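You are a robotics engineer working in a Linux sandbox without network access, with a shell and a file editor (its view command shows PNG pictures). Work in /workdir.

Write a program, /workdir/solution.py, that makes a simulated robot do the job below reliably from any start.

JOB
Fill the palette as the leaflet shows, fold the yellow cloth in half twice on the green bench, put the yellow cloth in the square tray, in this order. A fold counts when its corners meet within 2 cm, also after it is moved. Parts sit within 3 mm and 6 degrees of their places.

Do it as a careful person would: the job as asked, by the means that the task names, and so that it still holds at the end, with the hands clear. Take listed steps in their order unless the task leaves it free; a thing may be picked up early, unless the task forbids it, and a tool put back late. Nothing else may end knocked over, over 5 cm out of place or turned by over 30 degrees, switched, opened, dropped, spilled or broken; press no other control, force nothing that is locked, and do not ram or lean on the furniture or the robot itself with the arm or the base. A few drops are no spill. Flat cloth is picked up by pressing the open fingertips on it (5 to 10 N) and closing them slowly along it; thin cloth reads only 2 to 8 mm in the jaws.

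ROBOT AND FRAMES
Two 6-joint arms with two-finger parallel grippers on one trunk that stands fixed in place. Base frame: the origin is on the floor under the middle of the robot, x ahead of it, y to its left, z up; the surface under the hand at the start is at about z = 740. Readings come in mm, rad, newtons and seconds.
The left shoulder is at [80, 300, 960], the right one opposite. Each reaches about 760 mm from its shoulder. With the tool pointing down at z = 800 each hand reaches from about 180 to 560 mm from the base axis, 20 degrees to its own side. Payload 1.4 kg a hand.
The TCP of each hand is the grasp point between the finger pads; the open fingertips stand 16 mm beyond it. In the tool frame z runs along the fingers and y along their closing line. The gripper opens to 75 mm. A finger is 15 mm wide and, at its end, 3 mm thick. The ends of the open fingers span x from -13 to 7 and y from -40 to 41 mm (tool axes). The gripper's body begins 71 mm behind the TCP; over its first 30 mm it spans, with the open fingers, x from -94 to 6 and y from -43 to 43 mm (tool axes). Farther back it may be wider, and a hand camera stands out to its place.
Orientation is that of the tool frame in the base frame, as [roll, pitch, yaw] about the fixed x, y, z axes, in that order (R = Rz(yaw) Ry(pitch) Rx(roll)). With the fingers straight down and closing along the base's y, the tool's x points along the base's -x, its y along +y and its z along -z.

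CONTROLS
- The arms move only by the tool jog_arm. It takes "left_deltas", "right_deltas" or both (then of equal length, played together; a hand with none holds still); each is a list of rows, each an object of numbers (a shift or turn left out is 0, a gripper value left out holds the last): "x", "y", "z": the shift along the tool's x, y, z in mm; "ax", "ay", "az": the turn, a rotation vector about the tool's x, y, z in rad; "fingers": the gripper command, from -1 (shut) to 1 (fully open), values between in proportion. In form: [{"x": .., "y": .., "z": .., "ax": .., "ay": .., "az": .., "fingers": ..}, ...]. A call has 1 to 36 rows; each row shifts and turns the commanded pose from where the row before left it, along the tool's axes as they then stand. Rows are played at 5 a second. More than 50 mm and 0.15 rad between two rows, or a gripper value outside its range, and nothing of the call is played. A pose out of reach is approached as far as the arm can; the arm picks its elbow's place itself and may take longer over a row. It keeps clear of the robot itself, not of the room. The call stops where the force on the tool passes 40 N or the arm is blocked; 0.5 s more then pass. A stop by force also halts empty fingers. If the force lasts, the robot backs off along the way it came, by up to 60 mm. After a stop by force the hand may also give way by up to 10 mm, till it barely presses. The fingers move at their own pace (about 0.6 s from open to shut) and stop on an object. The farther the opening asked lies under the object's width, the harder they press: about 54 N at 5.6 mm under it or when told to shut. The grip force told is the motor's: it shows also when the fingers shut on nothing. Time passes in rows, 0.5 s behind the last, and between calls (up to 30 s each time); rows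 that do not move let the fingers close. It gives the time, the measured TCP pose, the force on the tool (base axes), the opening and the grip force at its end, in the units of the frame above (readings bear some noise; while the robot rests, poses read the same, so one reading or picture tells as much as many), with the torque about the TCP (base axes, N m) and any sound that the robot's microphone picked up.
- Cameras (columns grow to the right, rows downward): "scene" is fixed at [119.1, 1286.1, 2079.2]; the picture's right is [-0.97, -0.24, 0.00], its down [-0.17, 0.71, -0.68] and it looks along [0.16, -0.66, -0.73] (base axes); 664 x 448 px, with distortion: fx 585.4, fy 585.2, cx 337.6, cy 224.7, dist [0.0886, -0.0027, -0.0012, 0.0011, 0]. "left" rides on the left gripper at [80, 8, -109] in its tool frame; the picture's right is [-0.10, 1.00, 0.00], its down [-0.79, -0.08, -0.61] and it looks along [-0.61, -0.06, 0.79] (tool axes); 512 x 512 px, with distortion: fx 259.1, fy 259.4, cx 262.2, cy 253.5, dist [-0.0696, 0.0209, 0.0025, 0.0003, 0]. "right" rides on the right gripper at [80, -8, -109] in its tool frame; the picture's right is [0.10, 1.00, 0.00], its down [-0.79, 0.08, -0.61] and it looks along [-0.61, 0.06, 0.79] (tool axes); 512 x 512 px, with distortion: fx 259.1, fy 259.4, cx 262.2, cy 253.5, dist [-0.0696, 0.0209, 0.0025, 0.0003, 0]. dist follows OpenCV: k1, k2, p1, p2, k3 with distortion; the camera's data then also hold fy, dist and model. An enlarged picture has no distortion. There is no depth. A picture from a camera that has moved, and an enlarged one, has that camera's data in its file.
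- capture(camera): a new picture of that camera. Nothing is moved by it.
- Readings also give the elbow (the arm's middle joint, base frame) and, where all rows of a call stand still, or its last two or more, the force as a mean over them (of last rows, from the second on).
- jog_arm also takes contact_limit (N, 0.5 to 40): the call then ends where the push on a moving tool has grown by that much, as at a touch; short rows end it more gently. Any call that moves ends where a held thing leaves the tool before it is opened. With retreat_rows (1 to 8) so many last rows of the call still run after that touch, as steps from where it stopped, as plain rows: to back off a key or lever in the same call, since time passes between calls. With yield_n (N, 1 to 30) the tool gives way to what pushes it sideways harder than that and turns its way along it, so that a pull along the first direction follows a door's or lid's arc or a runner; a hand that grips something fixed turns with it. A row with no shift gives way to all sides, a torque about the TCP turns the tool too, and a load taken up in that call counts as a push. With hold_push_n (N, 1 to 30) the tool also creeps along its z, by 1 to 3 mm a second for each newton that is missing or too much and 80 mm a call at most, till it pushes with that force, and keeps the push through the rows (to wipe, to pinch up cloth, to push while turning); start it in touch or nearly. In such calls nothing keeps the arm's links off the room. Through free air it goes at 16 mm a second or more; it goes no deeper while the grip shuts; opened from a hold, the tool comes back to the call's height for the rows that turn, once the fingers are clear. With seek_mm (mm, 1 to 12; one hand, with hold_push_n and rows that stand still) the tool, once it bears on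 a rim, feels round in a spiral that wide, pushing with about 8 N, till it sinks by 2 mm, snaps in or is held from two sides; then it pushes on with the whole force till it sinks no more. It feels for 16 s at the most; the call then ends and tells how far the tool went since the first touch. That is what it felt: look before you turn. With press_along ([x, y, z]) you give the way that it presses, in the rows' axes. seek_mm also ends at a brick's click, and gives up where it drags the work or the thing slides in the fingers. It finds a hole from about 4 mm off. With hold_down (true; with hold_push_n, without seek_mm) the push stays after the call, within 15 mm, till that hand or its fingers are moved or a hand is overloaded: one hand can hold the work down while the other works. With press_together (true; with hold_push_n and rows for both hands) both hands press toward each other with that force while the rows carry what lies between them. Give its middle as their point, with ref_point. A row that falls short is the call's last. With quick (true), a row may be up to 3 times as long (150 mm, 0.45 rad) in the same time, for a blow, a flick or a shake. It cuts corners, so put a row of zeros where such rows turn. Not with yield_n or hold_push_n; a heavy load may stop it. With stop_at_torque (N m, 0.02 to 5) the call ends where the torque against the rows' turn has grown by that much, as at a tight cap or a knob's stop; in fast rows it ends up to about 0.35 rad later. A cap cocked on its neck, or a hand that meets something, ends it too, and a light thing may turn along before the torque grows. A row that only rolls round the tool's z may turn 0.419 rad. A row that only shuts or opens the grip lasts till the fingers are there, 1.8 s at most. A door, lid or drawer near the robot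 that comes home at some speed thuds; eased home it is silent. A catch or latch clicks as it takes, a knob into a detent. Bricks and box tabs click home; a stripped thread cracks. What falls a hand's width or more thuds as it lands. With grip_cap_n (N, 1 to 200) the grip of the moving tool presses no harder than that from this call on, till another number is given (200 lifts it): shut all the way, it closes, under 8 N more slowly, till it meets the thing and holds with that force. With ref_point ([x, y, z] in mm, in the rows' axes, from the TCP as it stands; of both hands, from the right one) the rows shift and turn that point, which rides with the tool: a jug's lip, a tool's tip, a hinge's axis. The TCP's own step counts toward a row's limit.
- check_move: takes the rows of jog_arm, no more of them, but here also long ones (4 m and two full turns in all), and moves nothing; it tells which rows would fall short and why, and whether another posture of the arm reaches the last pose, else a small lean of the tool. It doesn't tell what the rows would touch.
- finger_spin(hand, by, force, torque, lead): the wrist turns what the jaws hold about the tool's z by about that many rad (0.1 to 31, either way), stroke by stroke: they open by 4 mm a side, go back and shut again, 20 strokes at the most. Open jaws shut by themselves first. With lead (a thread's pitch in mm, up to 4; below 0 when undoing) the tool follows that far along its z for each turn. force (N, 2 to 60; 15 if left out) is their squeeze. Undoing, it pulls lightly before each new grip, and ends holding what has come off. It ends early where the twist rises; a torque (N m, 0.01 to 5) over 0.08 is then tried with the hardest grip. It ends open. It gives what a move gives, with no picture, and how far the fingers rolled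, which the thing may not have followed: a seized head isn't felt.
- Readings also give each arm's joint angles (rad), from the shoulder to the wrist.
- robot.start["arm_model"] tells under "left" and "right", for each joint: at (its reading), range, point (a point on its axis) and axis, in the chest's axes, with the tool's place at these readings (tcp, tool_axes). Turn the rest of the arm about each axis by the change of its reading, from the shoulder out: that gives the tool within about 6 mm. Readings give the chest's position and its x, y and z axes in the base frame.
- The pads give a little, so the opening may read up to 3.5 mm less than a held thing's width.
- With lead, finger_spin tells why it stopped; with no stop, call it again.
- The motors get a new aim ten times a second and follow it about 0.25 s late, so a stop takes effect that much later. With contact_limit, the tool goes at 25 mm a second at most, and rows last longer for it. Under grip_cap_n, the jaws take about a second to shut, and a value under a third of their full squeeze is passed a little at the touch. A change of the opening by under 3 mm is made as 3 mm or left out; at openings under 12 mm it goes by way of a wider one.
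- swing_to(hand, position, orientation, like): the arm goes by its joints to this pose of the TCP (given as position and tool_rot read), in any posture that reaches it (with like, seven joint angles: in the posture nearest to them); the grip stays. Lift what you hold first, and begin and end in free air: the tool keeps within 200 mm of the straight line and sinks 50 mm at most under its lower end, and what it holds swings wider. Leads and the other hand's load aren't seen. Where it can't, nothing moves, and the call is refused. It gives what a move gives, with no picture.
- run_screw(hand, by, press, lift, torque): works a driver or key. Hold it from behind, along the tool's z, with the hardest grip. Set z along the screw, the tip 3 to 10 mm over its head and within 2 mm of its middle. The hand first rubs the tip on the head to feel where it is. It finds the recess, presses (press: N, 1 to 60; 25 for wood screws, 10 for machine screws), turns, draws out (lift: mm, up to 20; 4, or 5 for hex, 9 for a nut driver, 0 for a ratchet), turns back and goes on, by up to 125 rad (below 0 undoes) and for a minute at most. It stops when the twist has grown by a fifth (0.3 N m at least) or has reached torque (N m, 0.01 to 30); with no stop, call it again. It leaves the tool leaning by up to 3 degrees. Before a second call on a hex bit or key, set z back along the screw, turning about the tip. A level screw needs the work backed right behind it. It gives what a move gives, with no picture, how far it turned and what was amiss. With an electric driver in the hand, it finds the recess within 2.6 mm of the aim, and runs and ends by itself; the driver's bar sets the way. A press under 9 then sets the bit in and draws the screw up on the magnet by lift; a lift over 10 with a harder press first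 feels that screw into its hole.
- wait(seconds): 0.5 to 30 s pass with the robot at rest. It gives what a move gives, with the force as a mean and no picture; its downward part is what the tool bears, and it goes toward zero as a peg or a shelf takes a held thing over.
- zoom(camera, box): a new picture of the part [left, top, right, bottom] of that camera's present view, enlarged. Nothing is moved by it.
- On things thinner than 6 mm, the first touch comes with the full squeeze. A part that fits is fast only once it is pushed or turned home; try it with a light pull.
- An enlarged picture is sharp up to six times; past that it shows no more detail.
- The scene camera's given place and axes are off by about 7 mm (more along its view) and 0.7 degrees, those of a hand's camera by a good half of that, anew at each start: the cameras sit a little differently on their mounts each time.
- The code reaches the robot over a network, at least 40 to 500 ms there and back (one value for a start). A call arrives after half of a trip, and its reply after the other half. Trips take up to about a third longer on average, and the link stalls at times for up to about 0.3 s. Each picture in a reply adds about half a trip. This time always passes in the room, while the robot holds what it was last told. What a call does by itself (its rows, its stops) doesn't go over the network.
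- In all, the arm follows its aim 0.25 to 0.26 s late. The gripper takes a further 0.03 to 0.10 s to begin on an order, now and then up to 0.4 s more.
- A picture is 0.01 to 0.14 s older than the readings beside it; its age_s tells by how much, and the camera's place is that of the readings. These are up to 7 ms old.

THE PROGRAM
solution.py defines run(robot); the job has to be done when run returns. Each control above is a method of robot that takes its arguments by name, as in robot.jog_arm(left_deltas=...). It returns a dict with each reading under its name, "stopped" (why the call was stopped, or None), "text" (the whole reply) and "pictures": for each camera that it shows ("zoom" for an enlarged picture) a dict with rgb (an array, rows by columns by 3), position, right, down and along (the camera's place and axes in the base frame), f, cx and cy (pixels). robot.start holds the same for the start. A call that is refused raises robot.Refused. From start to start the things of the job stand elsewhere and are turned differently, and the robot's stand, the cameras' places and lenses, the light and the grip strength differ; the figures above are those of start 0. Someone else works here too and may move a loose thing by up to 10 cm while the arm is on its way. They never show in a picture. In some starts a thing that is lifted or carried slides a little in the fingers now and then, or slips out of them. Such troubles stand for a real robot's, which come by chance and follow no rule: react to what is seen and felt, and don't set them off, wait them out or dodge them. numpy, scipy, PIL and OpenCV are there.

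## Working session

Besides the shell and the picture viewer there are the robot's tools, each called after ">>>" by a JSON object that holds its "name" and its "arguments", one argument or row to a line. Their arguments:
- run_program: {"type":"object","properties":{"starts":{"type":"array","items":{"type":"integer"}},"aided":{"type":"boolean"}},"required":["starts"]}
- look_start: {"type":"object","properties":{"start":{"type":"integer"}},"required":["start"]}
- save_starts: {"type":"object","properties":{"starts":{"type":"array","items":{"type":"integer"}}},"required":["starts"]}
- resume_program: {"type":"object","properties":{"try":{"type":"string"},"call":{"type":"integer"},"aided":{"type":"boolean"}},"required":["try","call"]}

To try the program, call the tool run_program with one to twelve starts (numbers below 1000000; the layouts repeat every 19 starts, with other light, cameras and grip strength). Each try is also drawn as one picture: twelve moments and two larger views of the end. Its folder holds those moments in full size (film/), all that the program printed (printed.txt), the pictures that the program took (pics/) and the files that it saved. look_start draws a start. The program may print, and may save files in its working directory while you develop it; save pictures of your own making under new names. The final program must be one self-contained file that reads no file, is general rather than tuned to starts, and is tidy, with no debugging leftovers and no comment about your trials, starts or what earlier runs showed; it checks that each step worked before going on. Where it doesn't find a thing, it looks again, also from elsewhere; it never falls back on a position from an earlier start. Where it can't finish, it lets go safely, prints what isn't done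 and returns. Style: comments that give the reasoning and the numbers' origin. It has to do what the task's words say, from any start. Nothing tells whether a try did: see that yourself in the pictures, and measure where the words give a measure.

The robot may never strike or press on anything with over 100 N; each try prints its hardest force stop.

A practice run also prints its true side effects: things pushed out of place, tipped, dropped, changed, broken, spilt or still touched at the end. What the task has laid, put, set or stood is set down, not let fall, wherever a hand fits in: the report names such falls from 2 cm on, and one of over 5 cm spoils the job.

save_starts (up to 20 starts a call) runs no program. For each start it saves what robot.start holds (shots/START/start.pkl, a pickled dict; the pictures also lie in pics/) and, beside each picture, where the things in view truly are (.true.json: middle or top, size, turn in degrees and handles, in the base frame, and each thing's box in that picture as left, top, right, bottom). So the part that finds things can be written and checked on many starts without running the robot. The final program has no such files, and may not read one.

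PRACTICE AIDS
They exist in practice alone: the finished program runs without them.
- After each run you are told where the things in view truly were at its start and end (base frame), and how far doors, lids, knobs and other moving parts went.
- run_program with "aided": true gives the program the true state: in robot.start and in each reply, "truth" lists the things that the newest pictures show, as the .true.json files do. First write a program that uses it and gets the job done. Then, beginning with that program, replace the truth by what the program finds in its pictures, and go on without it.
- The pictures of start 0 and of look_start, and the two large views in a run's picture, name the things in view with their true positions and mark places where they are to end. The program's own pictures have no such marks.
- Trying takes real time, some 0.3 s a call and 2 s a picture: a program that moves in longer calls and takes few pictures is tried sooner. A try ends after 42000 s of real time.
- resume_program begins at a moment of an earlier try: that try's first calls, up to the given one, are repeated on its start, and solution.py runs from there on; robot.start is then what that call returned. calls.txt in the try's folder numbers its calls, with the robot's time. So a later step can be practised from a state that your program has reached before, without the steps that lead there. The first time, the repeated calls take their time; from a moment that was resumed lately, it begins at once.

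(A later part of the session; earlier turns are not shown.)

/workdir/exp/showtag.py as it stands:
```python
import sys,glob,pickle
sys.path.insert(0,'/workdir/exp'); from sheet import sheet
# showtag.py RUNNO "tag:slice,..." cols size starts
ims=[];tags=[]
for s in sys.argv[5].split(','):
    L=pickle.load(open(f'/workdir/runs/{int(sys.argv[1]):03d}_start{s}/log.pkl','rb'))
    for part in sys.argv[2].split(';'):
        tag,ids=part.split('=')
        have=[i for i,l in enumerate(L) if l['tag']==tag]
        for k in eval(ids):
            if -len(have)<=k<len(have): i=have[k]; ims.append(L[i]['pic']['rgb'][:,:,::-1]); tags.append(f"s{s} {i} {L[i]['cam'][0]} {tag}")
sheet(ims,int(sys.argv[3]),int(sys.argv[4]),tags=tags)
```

```bash
cd /workdir; cat > exp/f2.sh <<'E'
#!/bin/sh
# fold-2 notes: f2.sh RUN starts...
r=$1; shift; for s in "$@"; do echo "== $s"; awk '/^FOLD1/{buf=""} {buf=buf"\n"$0} END{print buf}' /workdir/runs/${r}_start$s/notes.txt | grep -v -e "shove w" -e "rim " -e "doubt" -e area -e SEEN -e '^$' -e '^  free' | sed 's/ log [0-9]*//; s/array//g; s/  */ /g' | cut -c1-190; done
E
chmod +x exp/f2.sh; exp/f2.sh 049 6 9 7 2 10 4 25 14 28
```

```text
== 6
FOLD1 L1 [282, 170, 751] 2-1 [4, 10, -4] | L4 [275, -135, 745] 3-4 [10, 3, 1] d [11, 10] top 758.0
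 call 170 jog_arm stopped in row 2 (left hand): the held thing left the tool; the commanded pose is now the measured one [('stopped in row 2 (left hand)', 'the held thing left the tool; the 
 PLOUGH left 38 w 2.1 slid [-0.6 24.3 13.3] lean 0.55 0.0 [[5, -10, -1], [8, -12, -1], [22, -11, -3], [11, -12, 0]] held [[91, -45, -38], [107, -49, -51]]
 pitched L1 [287, 160, 750] 2-1 [7, 8, -4] | L4 [286, -147, 744] 3-4 [48, 19, -1] d [11, 52] top 771.0
 PLOUGH right 32 w 1.9 slid [ 3.8 16.6 3.7] lean 0.0 -0.15 [[0, 1, 0], [0, 0, 0], [7, 10, 4], [26, 28, 24]] held [[-17, 0, 13], [11, -2, -9]]
 up L1 [287, 161, 750] 2-1 [7, 7, -4] | L4 [308, -94, 822] 3-4 [27, 8, -25] d [11, 38] top 822.0
 held [[-14, -2, 18], [11, -1, -9]]
 close L1 [287, 160, 750] 2 [7, 8, -4] 3 [38, -54, 13] 4 [15, -65, 70] max 104 top 823.0
 lower [276. 184. 740.] seen [287.7 170.2 743. ] corner [-37.2 -29.6 0. ] held [[-6, -23, 47], [12, -3, -9]]
 over L1 [286, 161, 749] 2 [8, 7, -3] 3 [51, -30, -5] 4 [32, -42, 28] max 63 top 780.0
 tips [([416.5, 133.5, 756.5]), ([330. , 135.2, 758.8])] pitch 0.57
 left off L1 [286, 161, 749] 2 [7, 7, -3] 3 [50, -30, -5] 4 [32, -42, 27] max 63 top 776.0
 open L1 [286, 161, 749] 2 [7, 7, -3] 3 [52, -28, -5] 4 [40, -2, 31] max 59 top 780.0
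FOLD2 L1 [286, 161, 749] 2 [7, 7, -3] 3 [53, -28, -5] 4 [28, -11, 39] max 60 top 788.0
== 9
FOLD1 L1 [288, 182, 751] 2-1 [-4, -3, 4] | L4 [272, -130, 741] 3-4 [9, 2, 5] d [6, 10] top 757.0
 PLOUGH left 38 w 1.6 slid [ 1.3 23.9 16. ] lean 0.55 -0.04 [[2, -1, 0], [2, 0, 0], [2, -1, -2], [4, -1, 0]] held [[116, -35, -49], [123, -38, -51]]
 pitched L1 [290, 181, 751] 2-1 [-4, -2, 4] | L4 [277, -131, 741] 3-4 [21, 3, 4] d [6, 22] top 770.0
 PLOUGH right 38 w 3.4 slid [ 5.6 22.6 2.5] lean 0.0 -0.19 [[0, 0, 0], [0, 0, -1], [12, 29, 27], [29, 22, 23]] held [[15, -1, -14], [17, -13, -8]]
 up L1 [290, 182, 751] 2-1 [-4, -3, 3] | L4 [296, -72, 815] 3-4 [10, -3, 9] d [6, 14] top 824.0
 held [[16, 2, -14], [27, 1, -5]]
 close L1 [290, 181, 751] 2 [-4, -2, 3] 3 [19, -86, 73] 4 [10, -82, 65] max 114 top 824.0
 lower [284.8 189.4 740. ] seen [290.2 192. 743. ] corner [-48. -35.4 0. ] held [[16, 1, -14], [26, 0, -6]]
 over L1 [290, 181, 753] 2 [-5, -4, 5] 3 [30, -49, 25] 4 [24, -44, 22] max 63 top 778.0
 tips [([428.8, 149.8, 757.5]), ([338. , 145.8, 753.4])] pitch 0.56
 left off L1 [290, 181, 753] 2 [-5, -4, 5] 3 [30, -49, 25] 4 [24, -45, 22] max 63 top 778.0
 open L1 [287, 179, 750] 2 [-4, -2, 4] 3 [16, 13, -1] 4 [11, -9, 8] max 25 top 774.0
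FOLD2 L1 [287, 179, 750] 2 [-4, -2, 4] 3 [16, 13, -1] 4 [11, -9, 8] max 25 top 774.0
 PLOUGH right 46 w 10.2 slid [ 6.2 30.6 2.4] lean 0.0 -0.04 [[-2, 10, 0], [-3, 10, 0], [-3, 11, 0], [-2, 10, 0]] held [[76, 124, 33], [78, 103, 19]]
 lifted L1 [285, 186, 751] 2 [-5, -2, 3] 3 [16, 9, 0] 4 [11, -13, 7] max 24 top 777.0
 wall L1 [298, -103, 752] 2 [-5, -3, 4] 3 [15, 5, 1] 4 [8, -14, 3] max 22 top 816.0
 laid L1 [303, -231, 758] 2 [-6, -6, 2] 3 [14, -1, 0] 4 [6, -19, 2] max 21 top 789.0
 tips [ 375.4 -366.5 761.7] tray [ 376. -309. 745.] [376.0, -305.0, 755.0] w 9.9
TRAY L1 [304, -231, 758] 2 [-7, -5, 2] 3 [12, -1, 0] 4 [4, -20, 2] max 21 top 771.0
== 7
FOLD1 L1 [269, 173, 749] 2-1 [8, -2, -2] | L4 [284, -142, 743] 3-4 [7, 8, 9] d [8, 14] top 760.0
 PLOUGH left 38 w 1.8 slid [ 3.9 21.9 11.9] lean 0.5 -0.09 [[3, -2, -1], [3, -2, 0], [11, -7, -6], [12, -3, -2]] held [[113, -49, -50], [120, -54, -49]]
 pitched L1 [271, 171, 748] 2-1 [9, -2, -1] | L4 [302, -145, 741] 3-4 [9, 5, 2] d [9, 10] top 767.0
 PLOUGH right 38 w 2.5 slid [ 2.1 16.8 4.7] lean 0.0 -0.09 [[-2, -2, -1], [-2, -2, 0], [13, 17, 37], [16, 26, 27]] held [[21, -7, -21], [27, -6, -9]]
 up L1 [269, 169, 748] 2-1 [9, -2, -1] | L4 [311, -91, 818] 3-4 [5, -4, 15] d [9, 16] top 833.0
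 held [[25, 2, -21], [30, 1, -6]]
 close L1 [269, 169, 748] 2 [9, -2, -1] 3 [26, -94, 80] 4 [24, -86, 70] max 126 top 828.0
 lower [269.1 174.1 740. ] seen [268.6 172.1 743. ] corner [-42.9 -35.8 0. ] held [[25, -6, -19], [27, -4, -7]]
 over L1 [267, 168, 744] 2 [8, -1, 4] 3 [29, -61, 34] 4 [25, -51, 25] max 76 top 778.0
 tips [([408.6, 144.4, 753.7]), ([317.7, 134.5, 754.3])] pitch 0.57
 left off L1 [267, 166, 745] 2 [8, 0, 3] 3 [29, -58, 33] 4 [25, -49, 24] max 73 top 782.0
 open L1 [265, 165, 741] 2 [8, -1, 6] 3 [30, -59, 34] 4 [14, -39, 24] max 74 top 785.0
FOLD2 L1 [265, 165, 741] 2 [4, -2, 2] 3 [-1, 24, 5] 4 [6, -17, 16] max 43 top 779.0
 PLOUGH right 46 w 10.0 slid [ 1.7 23.8 0.9] lean 0.0 0.2 [[4, 3, 0], [3, 2, 0], [2, 3, 0], [3, 4, -2]] held [[80, 132, 35], [80, 93, 19]]
 lifted L1 [268, 172, 741] 2 [3, -3, 2] 3 [-1, 24, 4] 4 [5, -16, 14] max 42 top 780.0
 wall L1 [300, -86, 741] 2 [0, -3, 2] 3 [8, 14, 6] 4 [0, -26, 12] max 41 top 809.0
 laid L1 [300, -220, 746] 2 [1, -2, 2] 3 [10, 11, 9] 4 [-4, -28, 12] max 42 top 784.0
 tips [ 364.2 -368.9 762.2] tray [ 367. -312. 745.] [363.0, -308.0, 755.0] w 10.0
TRAY L1 [300, -220, 746] 2 [1, -2, 2] 3 [10, 11, 9] 4 [-4, -28, 12] max 42 top 768.0
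== 2
FOLD1 L1 [290, 170, 758] 2-1 [-1, 15, -9] | L4 [270, -130, 741] 3-4 [11, 6, 6] d [18, 14] top 761.0
 PLOUGH left 38 w 2.1 slid [-0.9 19.4 11.8] lean 0.55 0.0 [[3, -5, 0], [4, -6, 0], [15, -7, -2], [15, -9, 0]] held [[99, -30, -43], [110, -39, -47]]
 pitched L1 [293, 165, 758] 2-1 [0, 14, -9] | L4 [297, -138, 741] 3-4 [24, 12, 5] d [17, 27] top 781.0
 PLOUGH right 32 w 2.1 slid [ 5.9 18.1 1.3] lean 0.0 -0.15 [[1, -1, 0], [0, 0, 0], [9, 26, -1], [26, 24, 22]] held [[15, -1, 12], [20, -13, -8]]
 up L1 [294, 164, 758] 2-1 [-1, 15, -9] | L4 [309, -91, 803] 3-4 [15, 15, -8] d [18, 23] top 819.0
 held [[15, -2, 14], [30, -14, 1]]
 close L1 [294, 164, 758] 2 [-1, 15, -8] 3 [17, -57, 46] 4 [3, -74, 53] max 108 top 827.0
 lower [274. 188. 740.] seen [295.8 187.8 743. ] corner [-47.3 -36.4 0. ] held [[15, -2, 14], [27, -15, 0]]
 over L1 [294, 164, 758] 2 [-1, 16, -8] 3 [40, -21, -6] 4 [47, -34, 5] max 71 top 778.0
 tips [([413.9, 150.1, 752.2]), ([346.1, 145.6, 752.7])] pitch 0.44
 left off L1 [294, 164, 758] 2 [-1, 15, -8] 3 [40, -21, -6] 4 [46, -34, 5] max 69 top 778.0
 open L1 [293, 163, 758] 2 [-2, 15, -8] 3 [37, -20, 2] 4 [30, -37, 15] max 65 top 780.0
FOLD2 L1 [293, 163, 758] 2 [-1, 15, -8] 3 [40, -21, 8] 4 [31, -36, 23] max 68 top 781.0
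== 10
FOLD1 L1 [289, 191, 747] 2-1 [3, -7, 1] | L4 [267, -122, 747] 3-4 [5, 0, 2] d [8, 5] top 757.0
 PLOUGH left 38 w 2.4 slid [ 1.6 20.5 13.3] lean 0.5 -0.06 [[3, -4, 1], [3, -4, 0], [12, -7, -2], [12, -7, -3]] held [[111, -38, -45], [117, -39, -44]]
 pitched L1 [292, 187, 748] 2-1 [3, -7, 0] | L4 [288, -129, 746] 3-4 [5, 1, 2] d [8, 5] top 766.0
 PLOUGH right 32 w 2.0 slid [ 5.9 16.2 3.3] lean 0.0 -0.21 [[0, 0, 0], [0, 0, 0], [22, 12, 9], [11, 5, 0]] held [[18, -17, -1], [33, -30, 8]]
 up L1 [292, 187, 748] 2-1 [3, -7, 0] | L4 [318, -116, 743] 3-4 [0, 29, 62] d [8, 68] top 815.0
 held [[18, -16, 6], [18, -63, 56]]
 close L1 [292, 187, 748] 2 [3, -7, 0] 3 [24, -89, 55] 4 [60, -133, 4] max 146 top 815.0
 lower [290.5 195.2 740. ] seen [293.2 193.3 743. ] corner [-48. -26.1 0. ] held [[17, -18, 6], [-19, -77, 40]]
 over L1 [289, 187, 741] 2 [-1, -5, 2] 3 [30, -54, 18] 4 [42, -117, 11] max 125 top 772.0
 tips [([412.6, 146.9, 754.3]), ([341.5, 154.6, 750.7])] pitch 0.44
 left off L1 [289, 187, 742] 2 [-1, -6, 2] 3 [31, -54, 16] 4 [50, -117, 10] max 128 top 779.0
 open L1 [289, 184, 745] 2 [-2, -5, 2] 3 [28, -52, 19] 4 [39, -124, 10] max 130 top 783.0
FOLD2 L1 [289, 184, 745] 2 [-2, -5, 2] 3 [27, -52, 19] 4 [39, -124, 10] max 130 top 782.0
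== 4
FOLD1 L1 [311, 133, 741] 2-1 [-3, -1, 10] | L4 [281, -183, 741] 3-4 [-2, 6, 10] d [10, 12] top 754.0
 PLOUGH left 38 w 0.0 slid [ 1.6 7.5 10. ] lean 0.7 -0.55 [[0, 0, 0], [0, 0, 0], [0, 0, -1], [0, 0, 0]] held [[107, -78, -87], [109, -83, -77]]
 PLOUGH left 42 w 2.0 slid [-1.1 8.6 13.4] lean 0.7 -0.4 [[0, 0, 0], [0, 0, 0], [2, 0, -1], [3, 0, 0]] held [[109, -57, -81], [110, -62, -71]]
 pitched L1 [311, 133, 741] 2-1 [-3, -2, 10] | L4 [293, -184, 741] 3-4 [6, 3, 4] d [11, 8] top 777.0
 PLOUGH right 38 w 3.2 slid [10.7 20. -1.2] lean 0.0 -0.25 [[-1, -1, 0], [-1, -1, 0], [28, 42, 30], [29, 23, 26]] held [[16, 15, -18], [15, -8, -14]]
 up L1 [310, 132, 741] 2-1 [-3, -2, 10] | L4 [316, -124, 825] 3-4 [-5, 14, 3] d [11, 15] top 828.0
 held [[25, 20, -11], [18, 6, -12]]
 close L1 [310, 132, 741] 2 [-3, -1, 9] 3 [8, -69, 91] 4 [19, -92, 85] max 127 top 832.0
 lower [311.2 137.1 740. ] seen [309.8 137.2 743. ] corner [-45.8 -31. 0. ] held [[30, 14, -12], [17, -8, -14]]
 over L1 [310, 132, 741] 2 [-3, 0, 7] 3 [30, -42, 48] 4 [24, -52, 39] max 70 top 789.0
 tips [([451.5, 87. , 751.7]), ([352.2, 91.4, 751. ])] pitch 0.44
 left off L1 [310, 132, 741] 2 [-4, -2, 8] 3 [30, -42, 47] 4 [24, -52, 39] max 70 top 788.0
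 open L1 [306, 128, 741] 2 [-3, 1, 1] 3 [27, 21, 22] 4 [39, -16, 29] max 53 top 781.0
FOLD2 L1 [306, 128, 741] 2 [-4, 1, 1] 3 [12, 28, 0] 4 [33, -3, 6] max 38 top 772.0
 PLOUGH right 46 w 8.2 slid [ 5.7 26.5 -3.8] lean 0.0 -0.02 [[7, 8, 0], [8, 9, 0], [6, 8, 0], [7, 8, 0]] held [[70, 130, 36], [47, 102, 24]]
 lifted L1 [314, 141, 741] 2 [-3, 1, 1] 3 [12, 26, 0] 4 [30, -6, 7] max 37 top 780.0
 wall L1 [307, -146, 741] 2 [-3, 2, 1] 3 [7, 16, 1] 4 [24, -20, 6] max 40 top 812.0
 laid L1 [301, -284, 746] 2 [-1, -1, 3] 3 [5, 11, 3] 4 [24, -27, 7] max 43 top 790.0
 tips [ 360.7 -430.1 761.5] tray [ 361. -372. 745.] [360.0, -367.0, 755.0] w 8.0
TRAY L1 [301, -285, 746] 2 [-1, 0, 3] 3 [5, 12, 3] 4 [24, -26, 6] max 43 top 771.0
== 25
FOLD1 L1 [275, 166, 743] 2-1 [14, 2, 5] | L4 [285, -145, 741] 3-4 [9, 3, 4] d [15, 10] top 759.0
 PLOUGH left 38 w 1.9 slid [ 6.2 28.4 15.7] lean 0.5 -0.28 [[3, -3, 0], [3, -4, 0], [21, -5, -1], [21, -6, 0]] held [[97, -74, -39], [105, -81, -42]]
 pitched L1 [278, 163, 743] 2-1 [14, 1, 6] | L4 [314, -151, 743] 3-4 [5, 5, 2] d [15, 7] top 767.0
 PLOUGH right 32 w 2.6 slid [ 6.2 19.3 -1.5] lean 0.0 -0.13 [[-1, -2, 0], [-2, -2, 0], [10, 18, 12], [15, 8, 7]] held [[21, -14, -5], [19, -30, -1]]
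 up L1 [277, 161, 743] 2-1 [13, 1, 6] | L4 [323, -122, 804] 3-4 [-4, 18, 3] d [14, 19] top 814.0
 held [[26, -12, -1], [22, -30, -3]]
 close L1 [277, 161, 743] 2 [13, 2, 7] 3 [15, -83, 71] 4 [13, -93, 66] max 115 top 820.0
 lower [277.6 169.6 740. ] seen [278.4 165.8 743. ] corner [-39.2 -35. 0. ] held [[28, -14, -3], [31, -25, -1]]
 over L1 [277, 161, 741] 2 [5, 2, 1] 3 [11, -42, 27] 4 [11, -51, 23] max 58 top 778.0
 tips [([412.5, 132.6, 756.5]), ([324.9, 126.1, 756.4])] pitch 0.30
 left off L1 [277, 161, 741] 2 [5, 2, 1] 3 [10, -42, 27] 4 [10, -51, 23] max 58 top 780.0
 open L1 [273, 154, 741] 2 [2, 2, 1] 3 [9, 10, 9] 4 [8, -3, 19] max 21 top 784.0
FOLD2 L1 [273, 154, 741] 2 [2, 2, 1] 3 [9, 10, 9] 4 [7, -3, 19] max 20 top 784.0
 PLOUGH right 46 w 7.8 slid [ 4.6 29.1 2.9] lean 0.0 0.15 [[-11, -8, 0], [-12, -7, 0], [-14, -7, 0], [-13, -6, -7]] held [[93, 101, 27], [96, 90, 22]]
 lifted L1 [258, 138, 741] 2 [1, 2, 1] 3 [6, 10, 9] 4 [4, -2, 11] max 15 top 787.0
 wall L1 [280, -131, 741] 2 [1, 2, 1] 3 [8, 9, 8] 4 [-2, -11, 9] max 22 top 834.0
 laid L1 [285, -260, 746] 2 [0, -3, 1] 3 [0, 4, 7] 4 [-13, -22, 10] max 29 top 797.0
 tips [ 366.6 -372.8 764.5] tray [ 367. -315. 745.] [370.0, -311.0, 755.0] w 3.0
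TRAY L1 [285, -260, 746] 2 [-1, -2, 1] 3 [0, 4, 7] 4 [-14, -21, 10] max 29 top 781.0
== 14
FOLD1 L1 [273, 196, 750] 2-1 [13, -1, 13] | L4 [274, -114, 743] 3-4 [8, 3, 4] d [18, 9] top 763.0
 PLOUGH left 38 w 2.3 slid [ 0.4 22.2 10.8] lean 0.45 0.01 [[2, -2, -1], [-2, -3, -3], [14, -6, -2], [15, -8, -2]] held [[110, -34, -38], [118, -40, -39]]
 pitched L1 [275, 194, 749] 2-1 [9, -2, 11] | L4 [294, -122, 744] 3-4 [6, 6, 2] d [14, 9] top 766.0
 PLOUGH right 32 w 2.7 slid [ 2.2 18. 6. ] lean 0.0 -0.14 [[0, 0, 0], [-1, 0, 0], [4, 35, 27], [10, 20, 21]] held [[27, 8, -10], [24, -14, -6]]
 up L1 [275, 194, 749] 2-1 [8, -2, 11] | L4 [301, -79, 811] 3-4 [-4, 20, 12] d [14, 24] top 823.0
 held [[28, 9, -10], [24, -14, -4]]
 close L1 [275, 194, 748] 2 [8, -2, 12] 3 [5, -72, 73] 4 [29, -88, 63] max 112 top 821.0
 lower [273.5 201.2 740. ] seen [274.1 197.8 743. ] corner [-35.5 -33. 0. ] held [[29, 6, -7], [5, -12, 0]]
 over L1 [272, 191, 746] 2 [7, -3, 12] 3 [14, -31, 29] 4 [36, -50, 17] max 64 top 775.0
 tips [([403.4, 162.5, 754.5]), ([313.1, 156.7, 752.4])] pitch 0.30
 left off L1 [271, 191, 746] 2 [8, -3, 12] 3 [15, -31, 29] 4 [36, -50, 17] max 64 top 779.0
 open L1 [271, 191, 745] 2 [7, -2, 11] 3 [6, 5, 17] 4 [22, -27, 9] max 37 top 778.0
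FOLD2 L1 [271, 191, 745] 2 [4, 0, 5] 3 [-6, 4, 7] 4 [20, -28, 11] max 41 top 777.0
 PLOUGH right 46 w 8.0 slid [ 5.5 29.8 0.7] lean 0.0 0.11 [[-6, -4, -1], [-6, -4, -1], [-7, -5, -1], [-7, -3, 3]] held [[98, 101, 26], [76, 70, 12]]
 lifted L1 [267, 180, 744] 2 [4, 1, 5] 3 [-7, 4, 8] 4 [17, -27, 15] max 40 top 788.0
 wall L1 [281, -113, 742] 2 [4, 1, 1] 3 [-6, 6, 1] 4 [16, -21, 15] max 38 top 828.0
 laid L1 [282, -247, 746] 2 [2, -1, 2] 3 [-9, 6, 3] 4 [-4, -17, 23] max 31 top 793.0
 tips [ 373.2 -348.2 761.1] tray [ 373. -291. 745.] [371.0, -286.0, 755.0] w 7.6
TRAY L1 [282, -247, 746] 2 [2, -1, 2] 3 [-9, 6, 3] 4 [-3, -16, 23] max 30 top 775.0
== 28
FOLD1 L1 [266, 173, 755] 2-1 [13, 0, -9] | L4 [273, -136, 741] 3-4 [6, 1, 3] d [16, 7] top 762.0
 PLOUGH left 38 w 1.8 slid [ 1.5 19.1 16.6] lean 0.5 -0.11 [[5, -1, 1], [4, -3, 0], [12, -5, 1], [10, -5, 0]] held [[110, -51, -41], [119, -53, -41]]
 pitched L1 [271, 171, 756] 2-1 [12, -1, -10] | L4 [285, -142, 741] 3-4 [17, 0, 5] d [16, 18] top 766.0
 PLOUGH right 38 w 2.4 slid [ 5.4 18.3 6.4] lean 0.0 -0.11 [[-1, -2, 0], [-1, -2, 0], [11, 32, 2], [18, 11, 7]] held [[21, -1, 14], [29, -22, 10]]
 up L1 [270, 170, 756] 2-1 [12, -2, -10] | L4 [298, -96, 807] 3-4 [13, 13, -7] d [16, 20] top 816.0
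 held [[20, -1, 15], [33, -11, 4]]
 close L1 [270, 169, 756] 2 [12, -1, -10] 3 [28, -61, 44] 4 [19, -73, 59] max 100 top 818.0
 lower [262.9 182.5 740. ] seen [273.7 180.4 743. ] corner [-46.8 -29.6 0. ] held [[19, -2, 16], [27, -9, -2]]
 over L1 [270, 170, 756] 2 [11, -1, -10] 3 [40, -24, -2] 4 [32, -28, 16] max 47 top 778.0
 tips [([412.2, 150.8, 754.8]), ([327.5, 148.4, 755.8])] pitch 0.30
 left off L1 [267, 167, 756] 2 [12, 0, -10] 3 [43, -21, -2] 4 [35, -25, 15] max 48 top 778.0
 open L1 [265, 160, 755] 2 [12, 0, -9] 3 [42, -21, 4] 4 [38, -30, 18] max 52 top 780.0
FOLD2 L1 [265, 160, 755] 2 [12, 0, -9] 3 [28, -13, -7] 4 [57, -81, -1] max 99 top 771.0
```

```bash
cd /workdir && python3 exp/showtag.py 049 "fold2=range(1,7);stack=[1]" 7 285 6,9,7,2,10,4,25,14,28
```

```text
(no output)
```

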